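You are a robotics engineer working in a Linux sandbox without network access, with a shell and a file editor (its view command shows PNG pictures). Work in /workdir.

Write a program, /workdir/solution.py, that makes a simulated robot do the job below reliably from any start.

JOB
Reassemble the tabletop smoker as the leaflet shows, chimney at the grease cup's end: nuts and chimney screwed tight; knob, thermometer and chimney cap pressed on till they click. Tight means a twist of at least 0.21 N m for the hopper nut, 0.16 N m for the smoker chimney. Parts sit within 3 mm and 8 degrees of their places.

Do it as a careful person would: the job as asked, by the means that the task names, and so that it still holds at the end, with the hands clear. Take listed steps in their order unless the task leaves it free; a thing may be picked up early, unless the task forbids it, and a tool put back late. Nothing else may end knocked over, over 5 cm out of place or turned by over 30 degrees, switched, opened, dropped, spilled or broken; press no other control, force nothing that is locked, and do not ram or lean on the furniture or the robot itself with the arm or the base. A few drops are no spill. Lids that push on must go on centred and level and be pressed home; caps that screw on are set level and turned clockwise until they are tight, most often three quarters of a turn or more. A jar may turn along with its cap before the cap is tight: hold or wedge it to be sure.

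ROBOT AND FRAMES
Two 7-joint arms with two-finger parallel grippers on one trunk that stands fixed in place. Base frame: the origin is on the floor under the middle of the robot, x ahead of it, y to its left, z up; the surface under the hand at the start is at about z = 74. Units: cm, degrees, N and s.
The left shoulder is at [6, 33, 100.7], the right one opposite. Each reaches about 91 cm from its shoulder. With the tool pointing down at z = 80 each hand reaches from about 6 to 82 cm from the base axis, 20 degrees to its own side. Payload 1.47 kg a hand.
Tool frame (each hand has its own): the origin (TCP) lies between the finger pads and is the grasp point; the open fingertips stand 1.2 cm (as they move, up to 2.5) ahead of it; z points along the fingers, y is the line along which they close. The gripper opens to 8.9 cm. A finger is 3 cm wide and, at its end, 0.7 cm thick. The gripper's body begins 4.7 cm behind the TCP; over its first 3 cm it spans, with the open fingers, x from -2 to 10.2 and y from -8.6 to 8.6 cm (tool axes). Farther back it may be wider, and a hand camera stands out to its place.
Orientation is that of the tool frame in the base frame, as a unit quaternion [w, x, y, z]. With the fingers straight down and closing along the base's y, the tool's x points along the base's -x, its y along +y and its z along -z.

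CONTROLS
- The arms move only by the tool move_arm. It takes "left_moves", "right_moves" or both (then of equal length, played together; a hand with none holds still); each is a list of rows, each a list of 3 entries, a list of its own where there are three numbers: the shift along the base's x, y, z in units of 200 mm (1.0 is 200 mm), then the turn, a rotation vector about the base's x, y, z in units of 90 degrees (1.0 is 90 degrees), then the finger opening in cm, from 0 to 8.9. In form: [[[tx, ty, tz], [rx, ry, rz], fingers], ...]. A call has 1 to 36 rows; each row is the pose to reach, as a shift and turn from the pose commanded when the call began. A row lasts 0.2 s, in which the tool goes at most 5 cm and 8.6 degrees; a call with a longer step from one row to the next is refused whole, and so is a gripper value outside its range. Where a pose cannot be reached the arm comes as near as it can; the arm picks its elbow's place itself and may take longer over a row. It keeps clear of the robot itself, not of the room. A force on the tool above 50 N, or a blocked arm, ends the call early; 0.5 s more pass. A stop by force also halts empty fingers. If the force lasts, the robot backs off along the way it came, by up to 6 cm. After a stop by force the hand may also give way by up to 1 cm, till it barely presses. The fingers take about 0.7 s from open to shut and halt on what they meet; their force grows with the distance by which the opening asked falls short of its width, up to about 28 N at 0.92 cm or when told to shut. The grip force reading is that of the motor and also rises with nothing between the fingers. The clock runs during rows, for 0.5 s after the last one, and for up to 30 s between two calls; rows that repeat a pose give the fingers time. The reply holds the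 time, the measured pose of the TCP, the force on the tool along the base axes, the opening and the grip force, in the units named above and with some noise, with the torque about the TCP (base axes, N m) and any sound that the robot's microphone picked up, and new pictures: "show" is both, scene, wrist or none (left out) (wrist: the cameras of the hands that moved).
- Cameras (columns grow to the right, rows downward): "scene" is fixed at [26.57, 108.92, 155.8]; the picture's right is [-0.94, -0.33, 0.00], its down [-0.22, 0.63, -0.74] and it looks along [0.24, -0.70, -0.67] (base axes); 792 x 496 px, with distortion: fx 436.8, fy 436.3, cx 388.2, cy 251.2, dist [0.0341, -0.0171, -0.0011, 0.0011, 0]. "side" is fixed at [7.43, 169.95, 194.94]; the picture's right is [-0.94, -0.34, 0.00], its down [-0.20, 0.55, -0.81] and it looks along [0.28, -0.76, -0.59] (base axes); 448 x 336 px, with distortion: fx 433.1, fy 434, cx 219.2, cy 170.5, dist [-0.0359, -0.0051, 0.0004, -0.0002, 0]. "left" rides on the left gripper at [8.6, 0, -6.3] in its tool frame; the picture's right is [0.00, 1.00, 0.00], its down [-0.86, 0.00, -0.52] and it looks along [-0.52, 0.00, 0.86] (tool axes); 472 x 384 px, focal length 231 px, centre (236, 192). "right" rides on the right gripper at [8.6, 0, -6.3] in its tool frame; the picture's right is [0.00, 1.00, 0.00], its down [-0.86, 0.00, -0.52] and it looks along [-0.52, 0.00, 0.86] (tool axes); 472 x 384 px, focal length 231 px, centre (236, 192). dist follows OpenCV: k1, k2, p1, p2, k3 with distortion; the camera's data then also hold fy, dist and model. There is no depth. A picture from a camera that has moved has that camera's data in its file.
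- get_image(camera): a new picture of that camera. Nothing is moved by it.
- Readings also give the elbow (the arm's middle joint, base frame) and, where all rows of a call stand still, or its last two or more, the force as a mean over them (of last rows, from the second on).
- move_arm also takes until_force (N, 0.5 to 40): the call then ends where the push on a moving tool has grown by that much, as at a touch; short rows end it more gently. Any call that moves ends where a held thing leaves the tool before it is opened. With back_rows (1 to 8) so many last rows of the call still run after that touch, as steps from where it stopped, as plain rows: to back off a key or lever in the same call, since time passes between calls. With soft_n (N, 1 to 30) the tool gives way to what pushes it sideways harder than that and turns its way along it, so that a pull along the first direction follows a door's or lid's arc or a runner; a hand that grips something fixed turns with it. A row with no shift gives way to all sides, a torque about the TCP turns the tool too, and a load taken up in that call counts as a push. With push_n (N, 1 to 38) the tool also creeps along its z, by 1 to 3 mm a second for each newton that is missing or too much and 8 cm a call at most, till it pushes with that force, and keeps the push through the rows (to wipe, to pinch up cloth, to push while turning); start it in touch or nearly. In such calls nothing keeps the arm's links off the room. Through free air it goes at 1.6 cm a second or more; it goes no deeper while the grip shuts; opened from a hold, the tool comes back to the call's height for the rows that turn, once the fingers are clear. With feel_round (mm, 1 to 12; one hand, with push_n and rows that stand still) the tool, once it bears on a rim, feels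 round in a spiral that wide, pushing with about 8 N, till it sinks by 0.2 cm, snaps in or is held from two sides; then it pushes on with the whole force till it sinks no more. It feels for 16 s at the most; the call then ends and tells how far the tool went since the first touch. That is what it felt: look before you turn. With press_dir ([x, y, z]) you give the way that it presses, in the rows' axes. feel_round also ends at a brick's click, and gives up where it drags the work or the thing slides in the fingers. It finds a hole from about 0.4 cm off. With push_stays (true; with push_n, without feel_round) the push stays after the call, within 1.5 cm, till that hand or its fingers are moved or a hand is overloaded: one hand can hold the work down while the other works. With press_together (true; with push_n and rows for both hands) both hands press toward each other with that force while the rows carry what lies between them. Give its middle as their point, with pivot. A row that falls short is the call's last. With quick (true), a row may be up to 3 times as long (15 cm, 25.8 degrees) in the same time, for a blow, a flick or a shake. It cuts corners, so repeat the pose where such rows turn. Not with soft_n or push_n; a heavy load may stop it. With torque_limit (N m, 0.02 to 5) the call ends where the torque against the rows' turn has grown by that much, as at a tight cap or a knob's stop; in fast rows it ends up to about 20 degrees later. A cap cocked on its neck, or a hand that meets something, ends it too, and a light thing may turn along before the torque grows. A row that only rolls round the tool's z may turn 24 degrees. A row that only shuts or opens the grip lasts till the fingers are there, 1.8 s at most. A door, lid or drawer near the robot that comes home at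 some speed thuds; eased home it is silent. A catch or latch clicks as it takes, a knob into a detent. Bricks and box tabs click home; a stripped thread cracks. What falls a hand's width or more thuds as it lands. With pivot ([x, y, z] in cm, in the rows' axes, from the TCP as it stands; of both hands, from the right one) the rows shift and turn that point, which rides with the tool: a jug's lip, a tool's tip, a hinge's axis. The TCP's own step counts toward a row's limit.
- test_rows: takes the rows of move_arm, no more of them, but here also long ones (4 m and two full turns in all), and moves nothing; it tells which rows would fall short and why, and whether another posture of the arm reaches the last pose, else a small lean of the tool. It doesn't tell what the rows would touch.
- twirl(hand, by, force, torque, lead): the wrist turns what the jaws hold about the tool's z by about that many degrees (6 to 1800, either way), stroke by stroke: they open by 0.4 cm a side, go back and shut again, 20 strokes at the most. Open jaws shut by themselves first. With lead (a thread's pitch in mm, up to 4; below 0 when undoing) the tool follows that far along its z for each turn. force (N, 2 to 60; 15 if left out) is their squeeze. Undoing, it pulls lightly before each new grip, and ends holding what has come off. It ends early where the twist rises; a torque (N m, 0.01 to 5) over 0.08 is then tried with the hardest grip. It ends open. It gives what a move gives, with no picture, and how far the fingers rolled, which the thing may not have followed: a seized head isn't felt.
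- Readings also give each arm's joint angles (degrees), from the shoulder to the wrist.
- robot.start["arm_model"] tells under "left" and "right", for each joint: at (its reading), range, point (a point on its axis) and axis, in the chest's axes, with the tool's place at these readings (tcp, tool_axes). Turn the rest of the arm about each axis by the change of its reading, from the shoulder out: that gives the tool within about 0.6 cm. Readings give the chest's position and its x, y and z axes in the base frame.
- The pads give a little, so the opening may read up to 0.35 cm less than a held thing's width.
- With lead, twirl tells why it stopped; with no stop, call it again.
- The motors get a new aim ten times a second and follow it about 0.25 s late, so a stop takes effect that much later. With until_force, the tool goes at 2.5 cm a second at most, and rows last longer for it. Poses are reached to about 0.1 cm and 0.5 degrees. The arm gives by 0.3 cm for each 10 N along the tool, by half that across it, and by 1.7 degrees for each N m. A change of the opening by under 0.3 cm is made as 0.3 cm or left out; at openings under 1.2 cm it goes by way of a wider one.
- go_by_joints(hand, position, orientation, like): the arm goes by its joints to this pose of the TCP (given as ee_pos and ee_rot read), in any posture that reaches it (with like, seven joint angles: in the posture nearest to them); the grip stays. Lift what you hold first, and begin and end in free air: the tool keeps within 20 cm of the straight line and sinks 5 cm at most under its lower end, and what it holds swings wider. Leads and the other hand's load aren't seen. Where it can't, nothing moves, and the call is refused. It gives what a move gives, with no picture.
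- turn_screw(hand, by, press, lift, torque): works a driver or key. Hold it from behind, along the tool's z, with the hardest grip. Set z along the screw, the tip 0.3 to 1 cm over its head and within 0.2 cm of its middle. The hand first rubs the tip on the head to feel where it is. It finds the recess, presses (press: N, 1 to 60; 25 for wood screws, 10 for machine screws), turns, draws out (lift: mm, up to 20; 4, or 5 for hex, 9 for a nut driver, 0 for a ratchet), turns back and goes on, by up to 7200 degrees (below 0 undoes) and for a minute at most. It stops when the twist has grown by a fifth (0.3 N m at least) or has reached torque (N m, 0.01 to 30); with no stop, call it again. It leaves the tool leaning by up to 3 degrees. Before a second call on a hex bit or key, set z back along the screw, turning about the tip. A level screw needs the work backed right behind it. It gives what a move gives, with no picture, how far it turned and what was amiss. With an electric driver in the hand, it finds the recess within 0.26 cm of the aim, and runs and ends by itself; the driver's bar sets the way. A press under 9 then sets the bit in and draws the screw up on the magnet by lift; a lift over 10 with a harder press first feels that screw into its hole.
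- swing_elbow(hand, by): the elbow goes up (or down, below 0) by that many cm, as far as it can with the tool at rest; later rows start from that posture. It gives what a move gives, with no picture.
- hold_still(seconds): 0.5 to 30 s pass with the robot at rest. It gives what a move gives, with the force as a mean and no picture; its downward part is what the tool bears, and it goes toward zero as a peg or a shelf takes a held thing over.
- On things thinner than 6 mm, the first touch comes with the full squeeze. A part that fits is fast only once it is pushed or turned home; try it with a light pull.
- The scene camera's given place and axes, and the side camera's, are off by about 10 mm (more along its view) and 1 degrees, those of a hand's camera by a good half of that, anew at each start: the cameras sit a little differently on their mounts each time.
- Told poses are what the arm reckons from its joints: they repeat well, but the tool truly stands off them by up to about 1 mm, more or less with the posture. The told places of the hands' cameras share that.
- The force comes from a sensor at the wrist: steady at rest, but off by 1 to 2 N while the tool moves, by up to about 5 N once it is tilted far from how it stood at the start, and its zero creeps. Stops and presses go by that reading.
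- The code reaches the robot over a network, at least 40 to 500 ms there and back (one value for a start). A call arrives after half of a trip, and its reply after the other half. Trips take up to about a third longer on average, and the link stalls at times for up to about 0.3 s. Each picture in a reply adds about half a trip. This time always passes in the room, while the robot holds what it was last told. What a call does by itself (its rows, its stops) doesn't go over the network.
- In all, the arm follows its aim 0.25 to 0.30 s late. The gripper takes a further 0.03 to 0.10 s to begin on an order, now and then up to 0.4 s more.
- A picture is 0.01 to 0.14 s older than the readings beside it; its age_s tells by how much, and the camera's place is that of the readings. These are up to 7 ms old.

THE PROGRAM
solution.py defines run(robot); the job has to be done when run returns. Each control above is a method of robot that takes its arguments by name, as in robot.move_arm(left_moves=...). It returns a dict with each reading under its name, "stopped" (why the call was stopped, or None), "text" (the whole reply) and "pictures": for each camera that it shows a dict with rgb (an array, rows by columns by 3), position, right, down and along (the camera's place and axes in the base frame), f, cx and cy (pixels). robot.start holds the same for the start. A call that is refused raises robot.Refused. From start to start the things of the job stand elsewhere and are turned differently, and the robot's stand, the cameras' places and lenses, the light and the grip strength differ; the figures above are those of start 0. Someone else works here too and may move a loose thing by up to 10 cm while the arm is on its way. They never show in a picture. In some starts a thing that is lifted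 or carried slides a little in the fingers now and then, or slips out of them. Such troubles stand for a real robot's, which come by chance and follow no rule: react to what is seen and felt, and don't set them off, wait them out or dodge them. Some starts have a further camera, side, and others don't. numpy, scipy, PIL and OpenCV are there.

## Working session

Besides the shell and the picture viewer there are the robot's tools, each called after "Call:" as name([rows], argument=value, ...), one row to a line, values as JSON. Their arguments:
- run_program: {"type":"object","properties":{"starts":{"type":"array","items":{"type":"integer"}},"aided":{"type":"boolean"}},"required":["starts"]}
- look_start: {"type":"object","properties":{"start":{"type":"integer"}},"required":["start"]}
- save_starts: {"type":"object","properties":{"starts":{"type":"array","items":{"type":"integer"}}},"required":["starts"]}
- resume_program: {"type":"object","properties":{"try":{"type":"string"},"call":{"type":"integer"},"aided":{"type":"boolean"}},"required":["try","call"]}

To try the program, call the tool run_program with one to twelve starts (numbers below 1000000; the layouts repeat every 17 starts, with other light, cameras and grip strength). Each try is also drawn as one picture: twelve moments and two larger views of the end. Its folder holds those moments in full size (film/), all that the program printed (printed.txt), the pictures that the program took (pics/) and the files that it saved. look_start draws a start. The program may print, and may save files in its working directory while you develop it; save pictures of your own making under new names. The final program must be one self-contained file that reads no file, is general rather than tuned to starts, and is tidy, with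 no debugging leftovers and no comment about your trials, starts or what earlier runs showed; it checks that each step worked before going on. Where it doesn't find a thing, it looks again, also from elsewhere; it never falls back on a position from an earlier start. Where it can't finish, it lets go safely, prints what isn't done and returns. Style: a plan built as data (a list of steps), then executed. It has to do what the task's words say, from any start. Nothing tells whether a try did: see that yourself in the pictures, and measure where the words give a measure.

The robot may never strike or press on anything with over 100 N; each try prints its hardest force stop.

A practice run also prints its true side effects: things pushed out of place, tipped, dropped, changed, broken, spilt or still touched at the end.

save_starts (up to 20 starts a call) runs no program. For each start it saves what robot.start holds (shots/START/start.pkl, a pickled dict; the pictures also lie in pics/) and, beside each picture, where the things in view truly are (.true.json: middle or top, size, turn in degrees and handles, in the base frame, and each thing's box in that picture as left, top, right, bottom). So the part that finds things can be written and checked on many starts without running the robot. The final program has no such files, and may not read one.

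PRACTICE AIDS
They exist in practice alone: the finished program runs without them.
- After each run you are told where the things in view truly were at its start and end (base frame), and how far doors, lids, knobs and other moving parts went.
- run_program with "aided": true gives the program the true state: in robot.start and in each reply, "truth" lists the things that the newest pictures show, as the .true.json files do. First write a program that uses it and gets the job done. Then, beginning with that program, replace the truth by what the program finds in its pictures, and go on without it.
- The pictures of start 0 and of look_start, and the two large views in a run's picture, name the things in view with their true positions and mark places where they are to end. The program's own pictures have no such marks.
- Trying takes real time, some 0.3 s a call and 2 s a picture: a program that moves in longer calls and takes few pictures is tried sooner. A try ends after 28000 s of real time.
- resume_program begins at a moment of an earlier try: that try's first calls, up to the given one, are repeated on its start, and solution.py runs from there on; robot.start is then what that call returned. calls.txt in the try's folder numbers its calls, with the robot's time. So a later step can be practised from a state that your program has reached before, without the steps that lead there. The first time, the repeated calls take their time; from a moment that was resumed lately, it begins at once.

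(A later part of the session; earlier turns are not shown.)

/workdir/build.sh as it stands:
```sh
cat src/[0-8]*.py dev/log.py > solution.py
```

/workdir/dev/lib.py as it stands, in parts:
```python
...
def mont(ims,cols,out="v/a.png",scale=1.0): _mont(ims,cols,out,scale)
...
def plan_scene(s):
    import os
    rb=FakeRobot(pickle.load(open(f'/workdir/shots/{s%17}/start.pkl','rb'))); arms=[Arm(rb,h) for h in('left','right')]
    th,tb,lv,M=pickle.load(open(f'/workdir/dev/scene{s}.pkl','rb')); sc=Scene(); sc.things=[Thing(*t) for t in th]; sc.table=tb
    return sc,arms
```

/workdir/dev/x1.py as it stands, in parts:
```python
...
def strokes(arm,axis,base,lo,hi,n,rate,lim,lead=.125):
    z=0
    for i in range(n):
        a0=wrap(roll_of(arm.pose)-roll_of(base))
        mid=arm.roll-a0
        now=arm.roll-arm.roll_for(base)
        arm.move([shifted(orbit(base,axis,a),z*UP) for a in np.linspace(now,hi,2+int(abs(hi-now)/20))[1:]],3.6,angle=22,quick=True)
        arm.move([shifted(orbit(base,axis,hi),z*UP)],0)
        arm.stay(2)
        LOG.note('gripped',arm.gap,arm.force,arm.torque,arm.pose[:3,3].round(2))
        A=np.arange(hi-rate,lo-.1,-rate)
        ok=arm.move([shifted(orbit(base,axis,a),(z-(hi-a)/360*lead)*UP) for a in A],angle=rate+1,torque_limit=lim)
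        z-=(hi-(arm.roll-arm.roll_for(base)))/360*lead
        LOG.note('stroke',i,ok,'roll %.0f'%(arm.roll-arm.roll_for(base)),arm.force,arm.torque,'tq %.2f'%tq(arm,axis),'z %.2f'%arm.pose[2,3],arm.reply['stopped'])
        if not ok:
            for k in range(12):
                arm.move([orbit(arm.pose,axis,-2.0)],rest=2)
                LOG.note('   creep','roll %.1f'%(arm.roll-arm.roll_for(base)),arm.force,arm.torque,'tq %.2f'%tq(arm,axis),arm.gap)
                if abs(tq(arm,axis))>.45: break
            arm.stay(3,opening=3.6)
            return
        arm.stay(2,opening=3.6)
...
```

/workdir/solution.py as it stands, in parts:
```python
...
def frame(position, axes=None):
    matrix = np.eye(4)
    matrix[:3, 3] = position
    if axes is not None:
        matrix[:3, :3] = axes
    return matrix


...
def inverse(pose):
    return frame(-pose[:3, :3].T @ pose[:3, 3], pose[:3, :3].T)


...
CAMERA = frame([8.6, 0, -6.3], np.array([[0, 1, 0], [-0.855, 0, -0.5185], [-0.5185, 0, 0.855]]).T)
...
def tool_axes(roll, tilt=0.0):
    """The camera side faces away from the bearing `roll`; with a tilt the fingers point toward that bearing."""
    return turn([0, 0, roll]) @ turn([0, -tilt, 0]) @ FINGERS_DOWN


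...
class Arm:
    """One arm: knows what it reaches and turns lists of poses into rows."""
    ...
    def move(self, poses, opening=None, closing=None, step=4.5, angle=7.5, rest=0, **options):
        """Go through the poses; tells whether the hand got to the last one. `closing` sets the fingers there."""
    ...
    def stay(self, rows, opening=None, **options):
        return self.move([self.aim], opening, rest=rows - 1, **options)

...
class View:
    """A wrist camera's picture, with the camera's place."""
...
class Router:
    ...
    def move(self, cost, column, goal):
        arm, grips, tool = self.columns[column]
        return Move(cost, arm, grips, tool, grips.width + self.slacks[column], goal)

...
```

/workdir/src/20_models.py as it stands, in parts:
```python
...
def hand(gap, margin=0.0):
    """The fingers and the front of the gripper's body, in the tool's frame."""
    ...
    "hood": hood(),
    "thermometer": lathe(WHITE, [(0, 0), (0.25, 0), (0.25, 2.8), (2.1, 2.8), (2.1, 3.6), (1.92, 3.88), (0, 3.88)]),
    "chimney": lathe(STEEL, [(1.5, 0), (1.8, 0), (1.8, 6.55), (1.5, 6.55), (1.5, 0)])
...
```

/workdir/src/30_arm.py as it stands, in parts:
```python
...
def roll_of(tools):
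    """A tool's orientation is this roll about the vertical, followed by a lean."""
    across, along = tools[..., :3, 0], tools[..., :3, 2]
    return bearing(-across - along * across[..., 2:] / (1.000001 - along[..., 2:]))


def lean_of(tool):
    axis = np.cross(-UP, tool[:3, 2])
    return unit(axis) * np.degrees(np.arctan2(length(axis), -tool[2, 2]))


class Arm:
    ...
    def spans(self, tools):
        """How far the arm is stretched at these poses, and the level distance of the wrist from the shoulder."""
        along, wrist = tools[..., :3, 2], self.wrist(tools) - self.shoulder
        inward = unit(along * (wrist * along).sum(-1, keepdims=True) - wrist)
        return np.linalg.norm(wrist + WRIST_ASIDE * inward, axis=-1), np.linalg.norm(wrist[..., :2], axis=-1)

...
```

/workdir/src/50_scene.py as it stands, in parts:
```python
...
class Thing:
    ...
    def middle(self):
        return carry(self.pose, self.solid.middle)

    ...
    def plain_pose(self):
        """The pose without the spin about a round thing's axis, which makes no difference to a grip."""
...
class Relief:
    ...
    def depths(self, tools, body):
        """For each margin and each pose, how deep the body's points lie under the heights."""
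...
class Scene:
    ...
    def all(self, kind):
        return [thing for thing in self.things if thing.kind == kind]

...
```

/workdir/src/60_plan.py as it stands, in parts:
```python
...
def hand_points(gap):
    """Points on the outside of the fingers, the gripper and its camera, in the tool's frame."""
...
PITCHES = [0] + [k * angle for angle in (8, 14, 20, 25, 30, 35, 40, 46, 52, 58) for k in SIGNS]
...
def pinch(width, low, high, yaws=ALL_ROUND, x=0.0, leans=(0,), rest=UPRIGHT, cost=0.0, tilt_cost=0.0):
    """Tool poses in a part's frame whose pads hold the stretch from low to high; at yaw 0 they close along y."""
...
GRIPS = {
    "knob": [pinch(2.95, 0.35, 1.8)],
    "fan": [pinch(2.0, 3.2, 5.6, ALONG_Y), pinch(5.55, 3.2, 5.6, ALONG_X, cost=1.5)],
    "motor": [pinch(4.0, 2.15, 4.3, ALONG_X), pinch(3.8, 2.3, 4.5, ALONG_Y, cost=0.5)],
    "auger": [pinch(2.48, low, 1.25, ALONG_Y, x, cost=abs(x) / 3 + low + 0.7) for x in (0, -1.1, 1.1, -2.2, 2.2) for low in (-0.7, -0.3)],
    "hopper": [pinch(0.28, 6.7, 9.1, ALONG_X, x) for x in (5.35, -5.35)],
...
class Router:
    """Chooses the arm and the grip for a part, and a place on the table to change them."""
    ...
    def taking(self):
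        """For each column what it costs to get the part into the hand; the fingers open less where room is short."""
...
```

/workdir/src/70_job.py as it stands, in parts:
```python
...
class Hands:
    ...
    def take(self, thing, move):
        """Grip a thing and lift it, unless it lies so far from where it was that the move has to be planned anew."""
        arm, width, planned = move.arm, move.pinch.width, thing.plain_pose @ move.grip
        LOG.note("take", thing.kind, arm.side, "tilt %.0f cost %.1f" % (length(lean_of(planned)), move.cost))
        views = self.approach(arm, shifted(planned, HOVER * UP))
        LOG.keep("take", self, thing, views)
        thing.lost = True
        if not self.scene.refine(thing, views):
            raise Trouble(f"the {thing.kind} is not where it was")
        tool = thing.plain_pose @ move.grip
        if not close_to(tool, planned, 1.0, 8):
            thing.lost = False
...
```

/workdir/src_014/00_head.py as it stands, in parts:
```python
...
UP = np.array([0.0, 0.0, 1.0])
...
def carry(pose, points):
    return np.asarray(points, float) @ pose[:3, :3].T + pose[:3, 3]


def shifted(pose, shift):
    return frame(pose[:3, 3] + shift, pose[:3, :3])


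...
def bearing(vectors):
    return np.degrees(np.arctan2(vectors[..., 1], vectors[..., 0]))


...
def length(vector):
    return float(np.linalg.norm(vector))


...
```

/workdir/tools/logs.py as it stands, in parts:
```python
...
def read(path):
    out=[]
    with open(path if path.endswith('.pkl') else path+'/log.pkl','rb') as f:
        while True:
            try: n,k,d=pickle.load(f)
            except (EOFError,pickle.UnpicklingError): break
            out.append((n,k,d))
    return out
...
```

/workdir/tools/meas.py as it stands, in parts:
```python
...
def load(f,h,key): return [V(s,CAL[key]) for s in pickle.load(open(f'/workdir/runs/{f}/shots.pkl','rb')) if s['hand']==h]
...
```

```bash
cd /workdir && cat > dev/t.py <<'EOF'
from dev.lib import *
import sys
for s in (37,3,50,16,36,46):
    sc,arms=plan_scene(s); th=sc.all('thermometer')[0]; R=Router(sc,arms,th); c=R.taking()
    print(s,th.middle.round(1),'smoker',sc.all('smoker')[0].pose[:2,3].round(1),[(t.kind,t.middle[:2].round()) for t in sc.things if t is not th and length(t.middle[:2]-th.middle[:2])<12+t.solid.radius])
    for k in np.argsort(c)[:5]:
        if not np.isfinite(c[k]): break
        arm,g,tool=R.columns[k]; T=th.plain_pose@tool
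        d=R.relief.depths(T[None],hand_points(g.width+R.slacks[k]))[:,0]
        print('   ',arm.side,'cost %.1f'%c[k],'lean %.0f'%length(lean_of(T)),'points to %.0f'%bearing(T[:3,2]),'roll %.0f'%roll_of(T),'stretch %.1f'%arm.spans(T)[0],'%.1f'%arm.spans(shifted(T,6*UP))[0],d.round(1),R.slacks[k])
EOF
python -m dev.t; grep -n "met something" -B6 runs/014_start37/log.txt | cut -c1-330 | tail -12
```

```text
37 [82.9  7.2 75.9] smoker [65.  9.] [('smoker', array([65.,  3.])), ('leaflet', array([100.,   1.]))]
3 [82.9  7.2 75.9] smoker [65.1  8.9] [('smoker', array([65.,  3.])), ('leaflet', array([100.,   1.]))]
    left cost 14.0 lean 35 points to -60 roll 120 stretch 64.0 63.9 [-0.2  4.6  5.8  7.1] 0.7
50 [84.  -5.2 76. ] smoker [64.9  3.9] [('smoker', array([65., -2.])), ('stand', array([ 83., -19.])), ('leaflet', array([99., -3.]))]
    right cost 12.4 lean 46 points to 60 roll -120 stretch 63.4 63.1 [-1.3  4.2  6.8  7.9] 1.6
16 [84.  -5.1 75.9] smoker [65.  4.] [('smoker', array([65., -2.])), ('stand', array([ 83., -19.])), ('leaflet', array([99., -3.]))]
    right cost 12.4 lean 46 points to 60 roll -120 stretch 63.5 63.1 [-1.3  3.9  6.8  7.9] 1.6
36 [81.  18.7 76. ] smoker [64.9 19.1] [('smoker', array([65., 13.])), ('leaflet', array([98., 15.]))]
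    left cost 10.6 lean 14 points to -0 roll 180 stretch 62.9 63.2 [-0.2  1.6  1.6  2.5] 1.6
46 [86.3 -8.6 76. ] smoker [70. 19.] [('smoker', array([70., 13.])), ('grate', array([ 90., -22.])), ('stand', array([88., -4.])), ('leaflet', array([105.,  13.]))]
    right cost 6.5 lean 35 points to -0 roll 180 stretch 64.0 63.8 [-0.8 -0.3 -0.3  7.2] 1.6
    right cost 10.4 lean 40 points to -0 roll 180 stretch 62.8 62.4 [-0.8  0.2  0.2  8.7] 1.6
    right cost 10.7 lean 35 points to 20 roll -160 stretch 63.4 63.2 [-0.7 -0.7  0.5  4.1] 0.7
255-199 [615] move_arm {'right_moves': 4} time_s: 388.0 | ee_pos: [43.21, -20.87, 83.56] | wrist_force: [-0.1, 0.1, 0.2] | mean force: [-0.13, 0.01, 0.14] | wrist_torque: [-0.01, -0.03, 0.0] | opening: 4.09 | gripper_force: 0.1 | joint angles: [-8.3, -6.9, 28.0, 150.6, 0.0, 27.9, 23.8]
256-200 [619] move_arm {'right_moves': 14, 'until_force': 7} time_s: 391.3 | ee_pos: [43.21, -20.91, 78.82] | wrist_force: [-1.6, 0.8, 2.7] | wrist_torque: [-0.1, 0.04, -0.05] | opening: 4.09 | gripper_force: 0.1 | joint angles: [-10.0, 2.9, 27.5, 151.5, -13.4, 18.8, 34.0] | stopped in row 14 (right hand): the force on the tool 
257:# TROUBLE the fingers met something on their way down to the auger
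--
272-213 [651] move_arm {'left_moves': 2, 'show': 'wrist'} time_s: 417.4 | ee_pos: [37.7, -20.39, 86.52] | wrist_force: [0.8, 0.1, -0.2] | mean force: [0.52, 0.24, -0.45] | wrist_torque: [-0.03, 0.12, -0.01] | opening: 8.89 | gripper_force: 0.0 | joint angles: [52.4, 32.1, 11.0, 91.6, -15.5, 53.6, 66.3]
273-214 [652] move_arm {'left_moves': 2, 'quick': True} time_s: 418.6 | ee_pos: [43.69, -20.96, 83.42] | wrist_force: [1.2, 0.6, -0.7] | wrist_torque: [-0.09, 0.15, -0.01] | opening: 8.89 | gripper_force: 0.0 | joint angles: [49.6, 41.7, 9.8, 81.1, -15.3, 54.0, 60.9]
274-215 [653] move_arm {'left_moves': 2, 'show': 'wrist'} time_s: 419.6 | ee_pos: [43.66, -20.96, 83.44] | wrist_force: [0.9, 0.3, -0.5] | mean force: [0.91, 0.32, -0.42] | wrist_torque: [-0.05, 0.13, 0.0] | opening: 8.89 | gripper_force: 0.1 | joint angles: [49.6, 41.6, 9.8, 81.3, -15.3, 53.9, 60.9]
275-# REFINE auger score 0.48 moved [-0.52  0.08  0.05] at [ 43.29 -20.85  75.6 ]
276-216 [660] move_arm {'left_moves': 4} time_s: 423.8 | ee_pos: [43.15, -20.84, 83.48] | wrist_force: [1.0, 0.5, -0.4] | mean force: [0.79, 0.34, -0.51] | wrist_torque: [-0.07, 0.14, -0.01] | opening: 4.09 | gripper_force: 0.1 | joint angles: [50.2, 40.4, 9.5, 83.3, -15.9, 52.7, 62.4]
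277-217 [663] move_arm {'left_moves': 14, 'until_force': 7} time_s: 427.4 | ee_pos: [43.13, -20.92, 78.67] | wrist_force: [0.5, 0.8, 1.0] | wrist_torque: [0.01, 0.08, 0.01] | opening: 4.09 | gripper_force: 0.1 | joint angles: [50.5, 44.5, 8.7, 84.7, -16.7, 46.9, 63.4] | stopped in row 14 (left hand): the force on the tool change
278:# TROUBLE the fingers met something on their way down to the auger
279:# GAVEUP auger the fingers met something on their way down to the auger
```

```bash
cd /workdir && cat > dev/t.py <<'EOF'
from dev.lib import *
import sys
import dev.lib as L
L.PITCHES[:]=list(range(-60,61,3))
for leans in ((0,),(-10,10),(-20,20)):
  g=pinch(4.2,2.7,3.7,range(0,360,5),leans=leans)
  for s in (37,50,36,42,45):
    sc,arms=plan_scene(s); th=sc.all('thermometer')[0]; L.GRIPS['thermometer']=[g]; R=Router(sc,arms,th); c=R.taking()
    print(leans,s,th.middle.round(1),np.isfinite(c).sum())
    for k in np.argsort(c)[:40:8]:
        if not np.isfinite(c[k]): break
        arm,_,tool=R.columns[k]; T=th.plain_pose@tool
        d=R.relief.depths(T[None],hand_points(g.width+R.slacks[k]))[:,0]
        print('   ',arm.side,'cost %.1f'%c[k],'lean %.0f'%length(lean_of(T)),'points to %.0f'%bearing(T[:3,2]),'roll %.0f'%roll_of(T),'stretch %.1f'%arm.spans(T)[0],'%.1f'%arm.spans(shifted(T,6*UP))[0],d.round(1),R.slacks[k])
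EOF
python -m dev.t; for s in 34 36 42 45 46 50; do grep '^#' runs/014_start$s/log.txt | grep -A7 'take thermo' | cut -c1-140 | head -24 | grep -v 'SLIDE\|gap'; echo; done
```

```text
(0,) 37 [82.9  7.2 75.9] 0
(0,) 50 [84.  -5.2 76. ] 10
    right cost 9.4 lean 42 points to 60 roll -120 stretch 64.1 63.8 [-1.9 -0.9  5.9  7.4] 1.6
    right cost 12.4 lean 45 points to 60 roll -120 stretch 63.6 63.3 [-1.5  3.7  6.6  7.7] 1.6
(0,) 36 [81.  18.7 76. ] 7
    left cost 10.3 lean 18 points to -0 roll 180 stretch 61.4 61.7 [-0.3  1.6  2.1  4.2] 1.6
(0,) 42 [75.1 14.4 76. ] 5
    left cost 9.2 lean 18 points to -0 roll 180 stretch 56.7 57.1 [-0.2  1.6  1.6  4.9] 1.6
(0,) 45 [77.9  4.5 76. ] 135
    left cost 4.6 lean 33 points to -75 roll 105 stretch 62.7 62.7 [-2.9 -2.9  6.9  6.9] 1.6
    right cost 5.3 lean 39 points to 75 roll -105 stretch 64.2 64.1 [-2.9 -2.6  7.2  7.2] 1.6
    left cost 6.0 lean 33 points to -75 roll -75 stretch 62.7 62.7 [-2.9 -2.9  6.9  6.9] 1.6
    left cost 6.1 lean 39 points to -80 roll -80 stretch 62.9 62.9 [-2.5 -2.5  7.2  7.2] 1.6
    left cost 7.1 lean 24 points to -70 roll 110 stretch 63.5 63.8 [-3.  -3.   6.5  6.5] 1.6
(-10, 10) 37 [82.9  7.2 75.9] 0
(-10, 10) 50 [84.  -5.2 76. ] 14
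    right cost 11.2 lean 40 points to 58 roll -106 stretch 63.6 63.4 [-1.4 -1.   6.1  8.5] 0.7
    right cost 12.3 lean 46 points to 60 roll -106 stretch 63.0 62.7 [-0.5  6.6  7.7  8.8] 1.6
(-10, 10) 36 [81.  18.7 76. ] 1
    left cost 10.6 lean 16 points to -34 roll -174 stretch 62.6 62.9 [-0.1  2.1  2.1  3.4] 1.6
(-10, 10) 42 [75.1 14.4 76. ] 9
    left cost 9.4 lean 13 points to -48 roll -179 stretch 59.1 59.5 [-0.2  1.9  1.9  4.8] 1.6
    left cost 10.6 lean 10 points to 65 roll 155 stretch 63.3 63.9 [-0.4  1.4  7.4 11.1] 1.6
(-10, 10) 45 [77.9  4.5 76. ] 293
    left cost 3.2 lean 21 points to -63 roll 147 stretch 63.7 64.0 [-2.3 -2.3 -1.8  2.3] 1.6
    left cost 4.2 lean 40 points to -82 roll 114 stretch 63.9 63.8 [-2.3 -2.3 -2.3  6. ] 1.6
    left cost 5.3 lean 29 points to -69 roll 132 stretch 62.7 62.9 [-2.3 -2.3 -0.8  5.5] 1.6
    left cost 5.7 lean 55 points to -82 roll 110 stretch 63.0 62.6 [-2.2 -2.2 -1.1  6.9] 1.6
    left cost 6.0 lean 34 points to -80 roll -62 stretch 64.0 64.0 [-2.3 -2.3 -2.3  9.5] 1.6
(-20, 20) 37 [82.9  7.2 75.9] 0
(-20, 20) 50 [84.  -5.2 76. ] 25
    right cost 11.7 lean 29 points to 37 roll 171 stretch 64.2 64.1 [-0.4  1.7  3.6  4.4] 1.6
    right cost 13.6 lean 29 points to 33 roll -101 stretch 63.4 63.4 [-0.1  6.4  7.8  9.1] 0.7
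    right cost 14.6 lean 27 points to 39 roll 88 stretch 64.2 64.3 [-0.2  6.3  7.7  9.1] 0.7
    right cost 14.9 lean 31 points to 32 roll 74 stretch 62.8 62.8 [-0.5  6.6  8.6 11.7] 0.7
(-20, 20) 36 [81.  18.7 76. ] 0
(-20, 20) 42 [75.1 14.4 76. ] 33
    left cost 8.5 lean 25 points to -97 roll 138 stretch 63.9 64.2 [-1.7 -1.7  4.2  9.4] 1.6
    left cost 11.2 lean 20 points to -100 roll 170 stretch 63.8 64.2 [-1.7  0.6  1.7  2. ] 1.6
    left cost 13.6 lean 38 points to -88 roll 126 stretch 62.0 62.1 [-0.2  5.1  5.1  7.2] 0.7
    left cost 14.7 lean 54 points to -90 roll 115 stretch 63.1 62.8 [-1.7  6.   6.3  8.4] 0.7
    left cost 16.2 lean 51 points to -92 roll -66 stretch 63.6 63.3 [-0.1  5.8 12.  12.7] 0.7
(-20, 20) 45 [77.9  4.5 76. ] 180
    left cost 3.3 lean 27 points to -71 roll 158 stretch 63.3 63.5 [-1.7 -1.7 -1.5  2.7] 1.6
    left cost 3.9 lean 38 points to -78 roll 136 stretch 63.3 63.3 [-1.6 -1.6 -1.6  2.4] 1.6
    left cost 4.6 lean 41 points to -75 roll 137 stretch 62.4 62.3 [-1.6 -1.6 -1.2  4.4] 1.6
    left cost 6.0 lean 31 points to -73 roll 149 stretch 63.0 63.1 [-1.6 -1.6 -0.5  3.1] 1.6
    left cost 7.8 lean 23 points to -58 roll -178 stretch 61.9 62.1 [-1.  -0.8  2.8  2.8] 1.6
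# take thermometer left tilt 14 cost 4.0
# REFINE thermometer score 0.37 moved [ 0.08  0.08 -0.  ] at [78.56 11.68 75.94]
# DOWN thermometer short 0.04 tilt 14 [36. 13.]
# take knob right tilt 0 cost 0.6
# REFINE knob score 0.60 moved [ 0.15 -0.   -0.01] at [ 52.07 -45.63  74.87]

# take thermometer left tilt 14 cost 9.2
# REFINE thermometer score 0.49 moved [ 0.   -0.09 -0.01] at [80.98 18.63 76.03]
# TROUBLE the fingers met something on their way down to the thermometer
# FIND thermometer [(0.49, array([81. , 18.7, 74. ]), 0, False), (0.5, array([81. , 18.8, 74.1]), 2, True)]
# take thermometer left tilt 14 cost 11.6
# REFINE thermometer score 0.53 moved [ 0.01 -0.05 -0.01] at [80.97 18.62 75.93]
# TROUBLE the fingers met something on their way down to the thermometer
# FIND thermometer [(0.51, array([81. , 18.7, 74. ]), 0, False)]
# take thermometer left tilt 14 cost 14.6
# REFINE thermometer score 0.50 moved [-0.   -0.03 -0.  ] at [80.97 18.63 75.94]
# TROUBLE the fingers met something on their way down to the thermometer
# FIND thermometer [(0.51, array([81. , 18.7, 74. ]), 0, False)]
# take thermometer left tilt 14 cost 17.6
# REFINE thermometer score 0.55 moved [ 0.01 -0.03  0.  ] at [80.98 18.63 75.94]
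# TROUBLE the fingers met something on their way down to the thermometer
# GAVEUP thermometer the fingers met something on their way down to the thermometer
# take knob left tilt 0 cost 0.7
# REFINE knob score 0.59 moved [-0.02 -0.02 -0.02] at [42.67  4.86 74.96]

# take thermometer left tilt 8 cost 10.9
# REFINE thermometer score 0.37 moved [ 0.03 -0.08 -0.01] at [75.12 14.34 75.98]
# TROUBLE the fingers met something on their way down to the thermometer
# FIND thermometer [(0.39, array([75.1, 14.4, 74. ]), 0, False), (0.41, array([75.1, 14.4, 74.1]), 1, True)]
# take thermometer left tilt 8 cost 13.3
# REFINE thermometer score 0.36 moved [-0.02 -0.02 -0.01] at [75.09 14.34 75.93]
# TROUBLE the fingers met something on their way down to the thermometer
# FIND thermometer [(0.4, array([75.1, 14.3, 74. ]), 0, False), (0.41, array([75.2, 14.4, 74. ]), 3, True)]
# take thermometer left tilt 8 cost 16.3
# REFINE thermometer score 0.38 moved [-0.   -0.02 -0.01] at [75.09 14.33 75.93]
# TROUBLE the fingers met something on their way down to the thermometer
# FIND thermometer [(0.39, array([75.1, 14.4, 74. ]), 0, False), (0.42, array([75.1, 14.4, 74.1]), 1, True)]
# take thermometer left tilt 8 cost 19.3
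# REFINE thermometer score 0.37 moved [-0.01 -0.03 -0.01] at [75.1  14.34 75.93]
# TROUBLE the fingers met something on their way down to the thermometer
# GAVEUP thermometer the fingers met something on their way down to the thermometer
# take knob right tilt 0 cost 0.6
# REFINE knob score 0.61 moved [ 0.08 -0.02 -0.02] at [ 50.03 -55.36  74.91]

# take thermometer left tilt 30 cost 7.3
# REFINE thermometer score 0.51 moved [-0.01  0.04 -0.01] at [77.88  4.55 75.9 ]
# DOWN thermometer short 0.01 tilt 30 [46. 31.]
# take knob right tilt 8 cost 3.2
# REFINE knob score 0.60 moved [0.06 0.05 0.  ] at [ 43.49 -11.5   74.85]
--
# take thermometer left tilt 0 cost 0.7
# REFINE thermometer score 0.42 moved [-0.15 -0.03 -0.  ] at [45.85 30.97 75.91]
# HOST hood edges 0.65 [ 0.01  0.03 -0.02] tilt 0
# SEAT thermometer short 2.03 [-0.2 -0.7 -0.6]
# PRESS thermometer 30 True 0.77
# take chimney left tilt 30 cost 5.4

# take thermometer right tilt 35 cost 6.6
# REFINE thermometer score 0.50 moved [ 0.07 -0.02 -0.02] at [86.41 -8.64 75.97]
# DOWN thermometer short 0.12 tilt 35 [ 48. -49.]
# take knob right tilt 0 cost 0.0
# REFINE knob score 0.65 moved [ 0.07 -0.06 -0.01] at [ 45.27 -42.38  74.91]

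# take thermometer right tilt 35 cost 13.7
# REFINE thermometer score 0.46 moved [-0.06  0.04 -0.02] at [83.92 -5.16 75.99]
# DOWN thermometer short 0.01 tilt 35 [ 44. -65.]
# take knob right tilt 0 cost 0.0
# REFINE knob score 0.66 moved [ 0.   -0.14 -0.01] at [ 38.23 -61.06  74.93]
```

```bash
cd /workdir && cat > dev/t.py <<'EOF'
from dev.lib import *
for s in (36,37,42):
    sc,arms=plan_scene(s); th=sc.all('thermometer')[0]; R=Router(sc,arms,th); c=R.taking()
    L=read(f'/workdir/runs/014_start{s}'); n=0
    for name,k,d in L[:200]:
        if name=='move_arm' and k.get('until_force')==7 and d['stopped']:
            a=arms[0]; a.read(d); T=a.pose
            if length(T[:2,3]-th.middle[:2])<6:
                print(s,'hit at',T[:3,3].round(1),'lean %.0f to %.0f roll %.0f'%(length(lean_of(T)),bearing(T[:3,2]),roll_of(T)),R.relief.depths(T[None],hand_points(a.gap))[:,0].round(1),a.force,a.torque,a.gap)
    if np.isfinite(c.min()):
        k=c.argmin(); arm,g,tool=R.columns[k]; T=th.plain_pose@tool
        print('  plan',T[:3,3].round(1),'lean %.0f to %.0f roll %.0f'%(length(lean_of(T)),bearing(T[:3,2]),roll_of(T)),R.relief.depths(T[None],hand_points(g.width+R.slacks[k]))[:,0].round(1))
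EOF
python -m dev.t; cat tools/logs.py
```

```text
36 hit at [80.8 18.6 80.7] lean 14 to -0 roll 180 [-1.5  0.3  0.3  1.2] [-0.2  0.  -0.1] [ 0.   -0.02  0.01] 5.8
36 hit at [80.8 18.7 80.8] lean 14 to -0 roll -180 [-1.5  0.3  0.3  1.1] [-0.5 -0.2  0. ] [ 0.04 -0.05  0.01] 5.8
36 hit at [80.7 18.6 80.7] lean 14 to -0 roll 180 [-1.5 -0.   0.3  1.2] [-0.9  0.1  0.4] [ 0.02 -0.07  0.  ] 5.8
36 hit at [80.7 18.7 80.7] lean 14 to -0 roll -180 [-1.5 -0.2  0.3  1.2] [-1.1 -0.2  0.5] [ 0.06 -0.08  0.02] 5.8
  plan [80.8 18.7 79.5] lean 14 to -0 roll 180 [-0.2  1.6  1.6  2.5]
37 hit at [82.6  7.1 82.3] lean 25 to 0 roll -180 [0.2 0.2 0.2 0.2] [-0.1 -0.1  0.2] [0.   0.04 0.01] 5.81
37 hit at [82.7  7.2 82.4] lean 25 to 0 roll -180 [0.1 0.1 0.1 0.1] [ 0.1  0.  -0.1] [-0.01  0.01  0.01] 5.81
37 hit at [82.6  7.2 82.3] lean 25 to 0 roll -180 [0.2 0.2 0.2 0.2] [ 0.1 -0.3 -0.4] [ 0.03 -0.01  0.03] 5.81
37 hit at [82.6  7.2 82.3] lean 25 to 0 roll -180 [0.1 0.1 0.1 0.1] [-0.1  0.1 -0.3] [-0.02 -0.05 -0.01] 5.81
42 hit at [75.  14.2 80. ] lean 8 to 1 roll 180 [-1.6 -1.6  0.2  3.1] [-0.2  0.4  0.3] [-0.05 -0.01 -0.02] 5.8
42 hit at [75.  14.4 80.1] lean 8 to -2 roll -180 [-1.6 -0.1  0.2  3.1] [-0.1  0.2  0.6] [-0.04 -0.01  0.  ] 5.8
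42 hit at [75.  14.2 80.1] lean 8 to 1 roll 180 [-1.6  0.   0.2  3.1] [-0.4  0.2 -0.1] [-0.04 -0.06 -0.01] 5.8
42 hit at [75.  14.3 80.1] lean 8 to 2 roll 180 [-1.6 -0.   0.2  3.1] [-0.4  0.2  0.5] [-0.05 -0.02 -0.01] 5.8
  plan [74.9 14.4 79.3] lean 8 to -0 roll 180 [-0.9  0.7  1.   3.8]
import pickle, cv2, glob, json, numpy as np
def read(path):
    out=[]
    with open(path if path.endswith('.pkl') else path+'/log.pkl','rb') as f:
        while True:
            try: n,k,d=pickle.load(f)
            except (EOFError,pickle.UnpicklingError): break
            out.append((n,k,d))
    return out
def decode(d):
    d=dict(d); d['pictures']={c:{**p,'rgb':cv2.imdecode(p['rgb'],1)} for c,p in d['pictures'].items()}; return d
def survey(s):
    return glob.glob(f'/workdir/runs/009_start{s}') + glob.glob(f'/workdir/runs/01[01]_start{s}')
def truth(s):
    out={}
    for f in glob.glob(f'/workdir/shots/{s%17}/**/*.true.json',recursive=True):
        t=json.load(open(f))
        for o in (t if isinstance(t,list) else t.get('things',t)): out[(o['name'],tuple(o.get('middle',o.get('top'))))]=o
    return list(out.values())
```

```bash
cd /workdir && ls runs | tail -3; ls runs/015*/ runs/015*/pics | head -40; cat runs/015*/printed.txt | head -60; ls old; cat dev/x2.py | head -40
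```

```text
014_start49
014_start50
015_start0
runs/015_start0/:
calls.txt
film
film.png
pics
printed.txt
solution.py

runs/015_start0/pics:
000_left.json
000_left.png
000_right.json
000_right.png
000_scene.json
000_scene.png
000_side.json
000_side.png
270 [-3.98  6.03 -9.2 ] stop [-0.1 -0.3  0.7] [ 0.   -0.02  0.  ]
270 [-1.99  5.9  -9.22] stop [0.3 0.  0.2] [0.03 0.   0.  ]
270 [ -0.04   6.03 -12.18]  [ 0.1  0.1 -0.1] [-0.01  0.03  0.  ]
270 [  1.86   5.96 -12.19]  [ 0.   0.  -0.3] [0.01 0.01 0.  ]
270 [  4.02   5.95 -12.22]  [0.4 0.  0. ] [-0.01  0.06  0.01]
270 [  5.98   5.99 -12.23]  [ 0.1  0.3 -0.1] [-0.03  0.03  0.01]
270 [  7.85   6.05 -12.27]  [ 0.3  0.1 -0.1] [0.   0.05 0.  ]
270 [-3.94  7.51 -9.4 ] stop [-0.2 -0.1  0.2] [0.   0.01 0.01]
270 [ -1.92   7.46 -11.96] stop [0.2 0.2 0.1] [-0.01  0.02  0.  ]
270 [ -0.05   7.52 -12.2 ]  [ 0.2  0.  -0.1] [0.01 0.03 0.  ]
270 [  2.06   7.48 -12.16]  [0.3 0.3 0. ] [-0.04  0.04  0.  ]
270 [  4.04   7.46 -12.23]  [ 0.1  0.4 -0.3] [-0.04  0.02  0.  ]
270 [  6.06   7.46 -12.14]  [ 0.   0.4 -0.1] [-0.05  0.01  0.01]
270 [  8.01   7.53 -12.25]  [ 0.2  0.2 -0.1] [-0.03  0.03  0.  ]
359 [-4.47 -0.06 -8.18] stop [-0.5 -0.2  0.9] [ 0.01 -0.07 -0.02]
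359 [-4.52  1.46 -8.18] stop [ 0.2 -0.2  1.2] [ 0.03 -0.02 -0.02]
359 [ -4.48   2.93 -12.25]  [ 0.2  0.3 -0.1] [-0.02  0.04  0.  ]
359 [ -4.51   4.5  -12.17]  [-0.1  0.4 -0.3] [-0.04  0.    0.  ]
359 [-4.47 -2.48 -9.96] stop [0.  0.  0.7] [0.01 0.01 0.  ]
359 [-5.5  -0.07 -8.2 ] stop [-0.3 -0.1  0.6] [-0.01 -0.05 -0.02]
359 [-5.46  1.52 -8.18] stop [-0.2 -0.2  0.3] [ 0.02 -0.04  0.  ]
359 [ -5.43   2.89 -12.3 ]  [ 0.3  0.1 -0.1] [ 0.    0.05 -0.01]
359 [ -5.41   4.49 -12.21]  [ 0.8  0.2 -0.2] [-0.03  0.11  0.  ]
359 [-5.42 -2.56 -9.93] stop [ 0.  -0.1  0.3] [-0.02  0.02 -0.01]
359 [ -6.22  -0.05 -12.28]  [ 0.2  0.2 -0.1] [-0.03  0.03 -0.01]
359 [ -6.14   1.42 -10.38] stop [0. 0. 1.] [ 0.   -0.03 -0.01]
359 [ -6.14   2.98 -12.19]  [ 0.4  0.1 -0.1] [0.   0.06 0.  ]
359 [ -6.24   4.46 -12.12]  [ 0.2  0.1 -0.2] [0.   0.04 0.  ]
359 [-6.23 -2.51 -9.96] stop [ 0.2 -0.4  0.4] [ 0.03  0.06 -0.01]
359 [ -6.99   0.06 -12.2 ]  [ 0.3 -0.2 -0.2] [0.05 0.05 0.  ]
359 [ -6.97   1.45 -12.24]  [ 0.7  0.  -0.3] [ 0.    0.11 -0.02]
359 [ -7.09   3.01 -12.21]  [ 0.2 -0.3 -0.1] [0.06 0.05 0.  ]
359 [ -6.88   4.57 -12.3 ]  [ 0.5 -0.3  0.1] [0.05 0.09 0.  ]
359 [ -6.96  -2.49 -10.18] stop [ 0.7 -0.1 -0.2] [ 0.04  0.12 -0.02]
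359 [ -8.05  -0.02 -12.21]  [ 0.4 -0.2 -0.3] [0.04 0.06 0.  ]
359 [ -8.01   1.51 -12.23]  [ 0.6  0.1 -0.3] [0.   0.11 0.  ]
359 [ -8.03   3.   -12.2 ]  [ 0.8 -0.2 -0.3] [0.05 0.14 0.01]
359 [ -8.     4.42 -12.26]  [ 0.7 -0.1 -0.2] [0.04 0.11 0.  ]
359 [ -8.04  -2.49 -11.98] stop [ 1.3 -0.4  0.2] [0.08 0.14 0.  ]
70_job_v1.py
src_v1

def run(robot):
    L,arm=Arm(robot,'left'),Arm(robot,'right')
    L.move([frame([32,58,104],tool_axes(200))],step=7,angle=15,quick=True)
    stud=np.array([50.8,-.52,90.2])
    def probe(roll,x,y):
        R=tool_axes(roll); p=stud-R@[x,y,0]
        top=frame([p[0],p[1],88.5],R)
        arm.move([frame([*arm.pose[:2,3],max(arm.pose[2,3],88.5)],arm.pose[:3,:3]),top],0,step=3,rest=1)
        arm.move([frame([p[0],p[1],78],R)],step=.45,until_force=4)
        l=carry(inverse(arm.pose),stud)
        print(roll,l.round(2),'stop' if arm.reply['stopped'] or arm.pose[2,3]>78.3 else '',arm.force,arm.torque)
    arm.move([frame([43,-.5,100],tool_axes(270))],0)
    for y in (6,7.5):
        for x in (-4,-2,0,2,4,6,8):
            probe(270,x,-y if (tool_axes(270)@[0,-y,0])[0]>0 else y)
    arm.rise(10); arm.move([frame([44,-.5,96],tool_axes(359))],0)
    for x in (-4.5,-5.5,-6.2,-7,-8):
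        for y in (0,1.5,3,4.5,-2.5):
            probe(359,x,y)
    arm.rise(15)
```

```bash
cd /workdir && cat > dev/x3.py <<'EOF'

def run(robot):
    import pickle
    L,R=Arm(robot,'left'),Arm(robot,'right'); out=[]
    R.move([frame([40,-42,112],tool_axes(180))],step=7,angle=15,quick=True)
    L.move([frame([45,8,104],tool_axes(180))],5.8,step=7,angle=15,quick=True)
    def shot(tag):
        R.stay(2,show='wrist'); v=View(R); L.read(R.reply); out.append((tag,v.rgb,v.told,v.focal,v.centre,L.pose,L.gap)); print(tag,L.pose[:3,3].round(1),v.told[:3,3].round(1),R.reply['stopped'])
    def cam(x,y,z,roll,pitch): return frame([x, y, z], tool_axes(roll, pitch - 31.2) @ CAMERA[:3, :3]) @ inverse(CAMERA)
    print(R.move([cam(45,-16,114,90,88)],step=4,angle=7))
    for roll in (180,135,90,45,0):
        L.move([frame([45,8,104],tool_axes(roll))],step=4,angle=15,quick=True); shot(roll)
    L.move([frame([45,8,104],tool_axes(180))],step=4,angle=15,quick=True)
    L.move([frame([45,8,104],tool_axes(270))],step=4,angle=15,quick=True); shot(270)
    for t in (45,85):
        L.move([frame([45,8,112],tool_axes(270,t))],step=3,angle=7); shot(-t)
    pickle.dump(out,open('hand.pkl','wb'))
EOF
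cat src/[0-4]*.py dev/x3.py > solution.py
```

```text
(no output)
```

Call:
run_program(starts=[0])

```text
start 0: the program ran to its end; ended at 39 s after 23 calls; force stops 0; side effects: none; picture: runs/016_start0/film.png
truly, at the start (base frame, cm): pellet auger middle [47.4, -35.0, 75.2], turned 153.0 degrees; auger motor middle [38.9, 5.6, 76.3], turned -162.0 degrees; draft fan middle [34.5, 31.6, 76.8], turned -61.0 degrees; small pellet hopper middle [55.1, -21.6, 78.5], turned -97.0 degrees; hopper guard middle [60.6, -43.6, 75.2], turned 112.0 degrees; hopper cover middle [40.2, -46.1, 75.5], turned 168.0 degrees; fire pot middle [35.1, 40.3, 75.8], turned -143.0 degrees; burn plate middle [37.4, 24.5, 76.0], turned -95.0 degrees; heat baffle middle [36.5, 51.9, 77.1], turned -176.0 degrees; small drip pan middle [53.0, 56.6, 74.9], turned -86.0 degrees; half grate middle [78.4, -22.4, 75.2], turned -89.0 degrees; half grate middle [84.3, -40.6, 75.2], turned -60.0 degrees; grease cup middle [43.5, 14.3, 76.4], turned 67.0 degrees; smoker hood middle [87.6, 59.6, 79.5], turned 59.0 degrees; control knob middle [51.9, -45.6, 74.9], turned 175.0 degrees; hopper nut middle [38.8, -26.6, 74.7], turned -100.0 degrees
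truly, at the end (base frame, cm): pellet auger middle [47.4, -35.0, 75.2], turned 153.0 degrees; auger motor middle [38.9, 5.6, 76.3], turned -162.0 degrees; draft fan middle [34.5, 31.6, 76.8], turned -61.0 degrees; small pellet hopper middle [55.1, -21.6, 78.5], turned -97.0 degrees; hopper guard middle [60.6, -43.6, 75.2], turned 112.0 degrees; hopper cover middle [40.2, -46.1, 75.5], turned 168.0 degrees; fire pot middle [35.1, 40.3, 75.8], turned -143.0 degrees; burn plate middle [37.4, 24.5, 76.0], turned -95.0 degrees; heat baffle middle [36.5, 51.9, 77.1], turned -176.0 degrees; small drip pan middle [53.0, 56.6, 74.9], turned -86.0 degrees; half grate middle [78.4, -22.4, 75.2], turned -89.0 degrees; half grate middle [84.3, -40.6, 75.2], turned -60.0 degrees; grease cup middle [43.5, 14.3, 76.4], turned 67.0 degrees; smoker hood middle [87.6, 59.6, 79.5], turned 59.0 degrees; control knob middle [51.9, -45.6, 74.9], turned 175.0 degrees; hopper nut middle [38.8, -26.6, 74.7], turned -100.0 degrees
True
180 [ 45.   8. 104.] [ 45.  -16.  113.9] None
135 [ 45.    8.1 104. ] [ 45.  -16.1 113.9] None
90 [ 45.    7.9 104. ] [ 45.  -16.  113.9] None
45 [ 45.   8. 104.] [ 45.  -16.1 113.9] None
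0 [ 45.    8.  104.1] [ 45.  -16.  113.9] None
270 [ 45.   8. 104.] [ 45.  -16.  113.9] None
-45 [ 45.   8. 112.] [ 45.  -16.  113.9] None
-85 [ 45.    8.  111.9] [ 45.  -16.  113.9] None
```

```bash
cd /workdir && sh build.sh && cat > dev/t.py <<'EOF'
from dev.lib import *
out=pickle.load(open('runs/016_start0/hand.pkl','rb')); ims=[]
for tag,rgb,told,f,c,tool,gap in out:
    im=cv2.resize((255*(rgb[...,::-1]/255.)**.7).astype(np.uint8),None,fx=2,fy=2,interpolation=cv2.INTER_CUBIC)
    P=carry(inverse(told)@tool,hand_points(gap)); uv=(P[:,:2]/P[:,2:]*f+c+.5)*2
    for p in uv: cv2.circle(im,tuple(p.astype(int).tolist()),1,(0,200,0),-1)
    im=im[0:700,230:720].copy(); cv2.putText(im,str(tag),(5,20),0,.7,(0,0,255),2); ims.append(im)
mont(ims,4)
EOF
python -m dev.t
```

```text
(no output)
```

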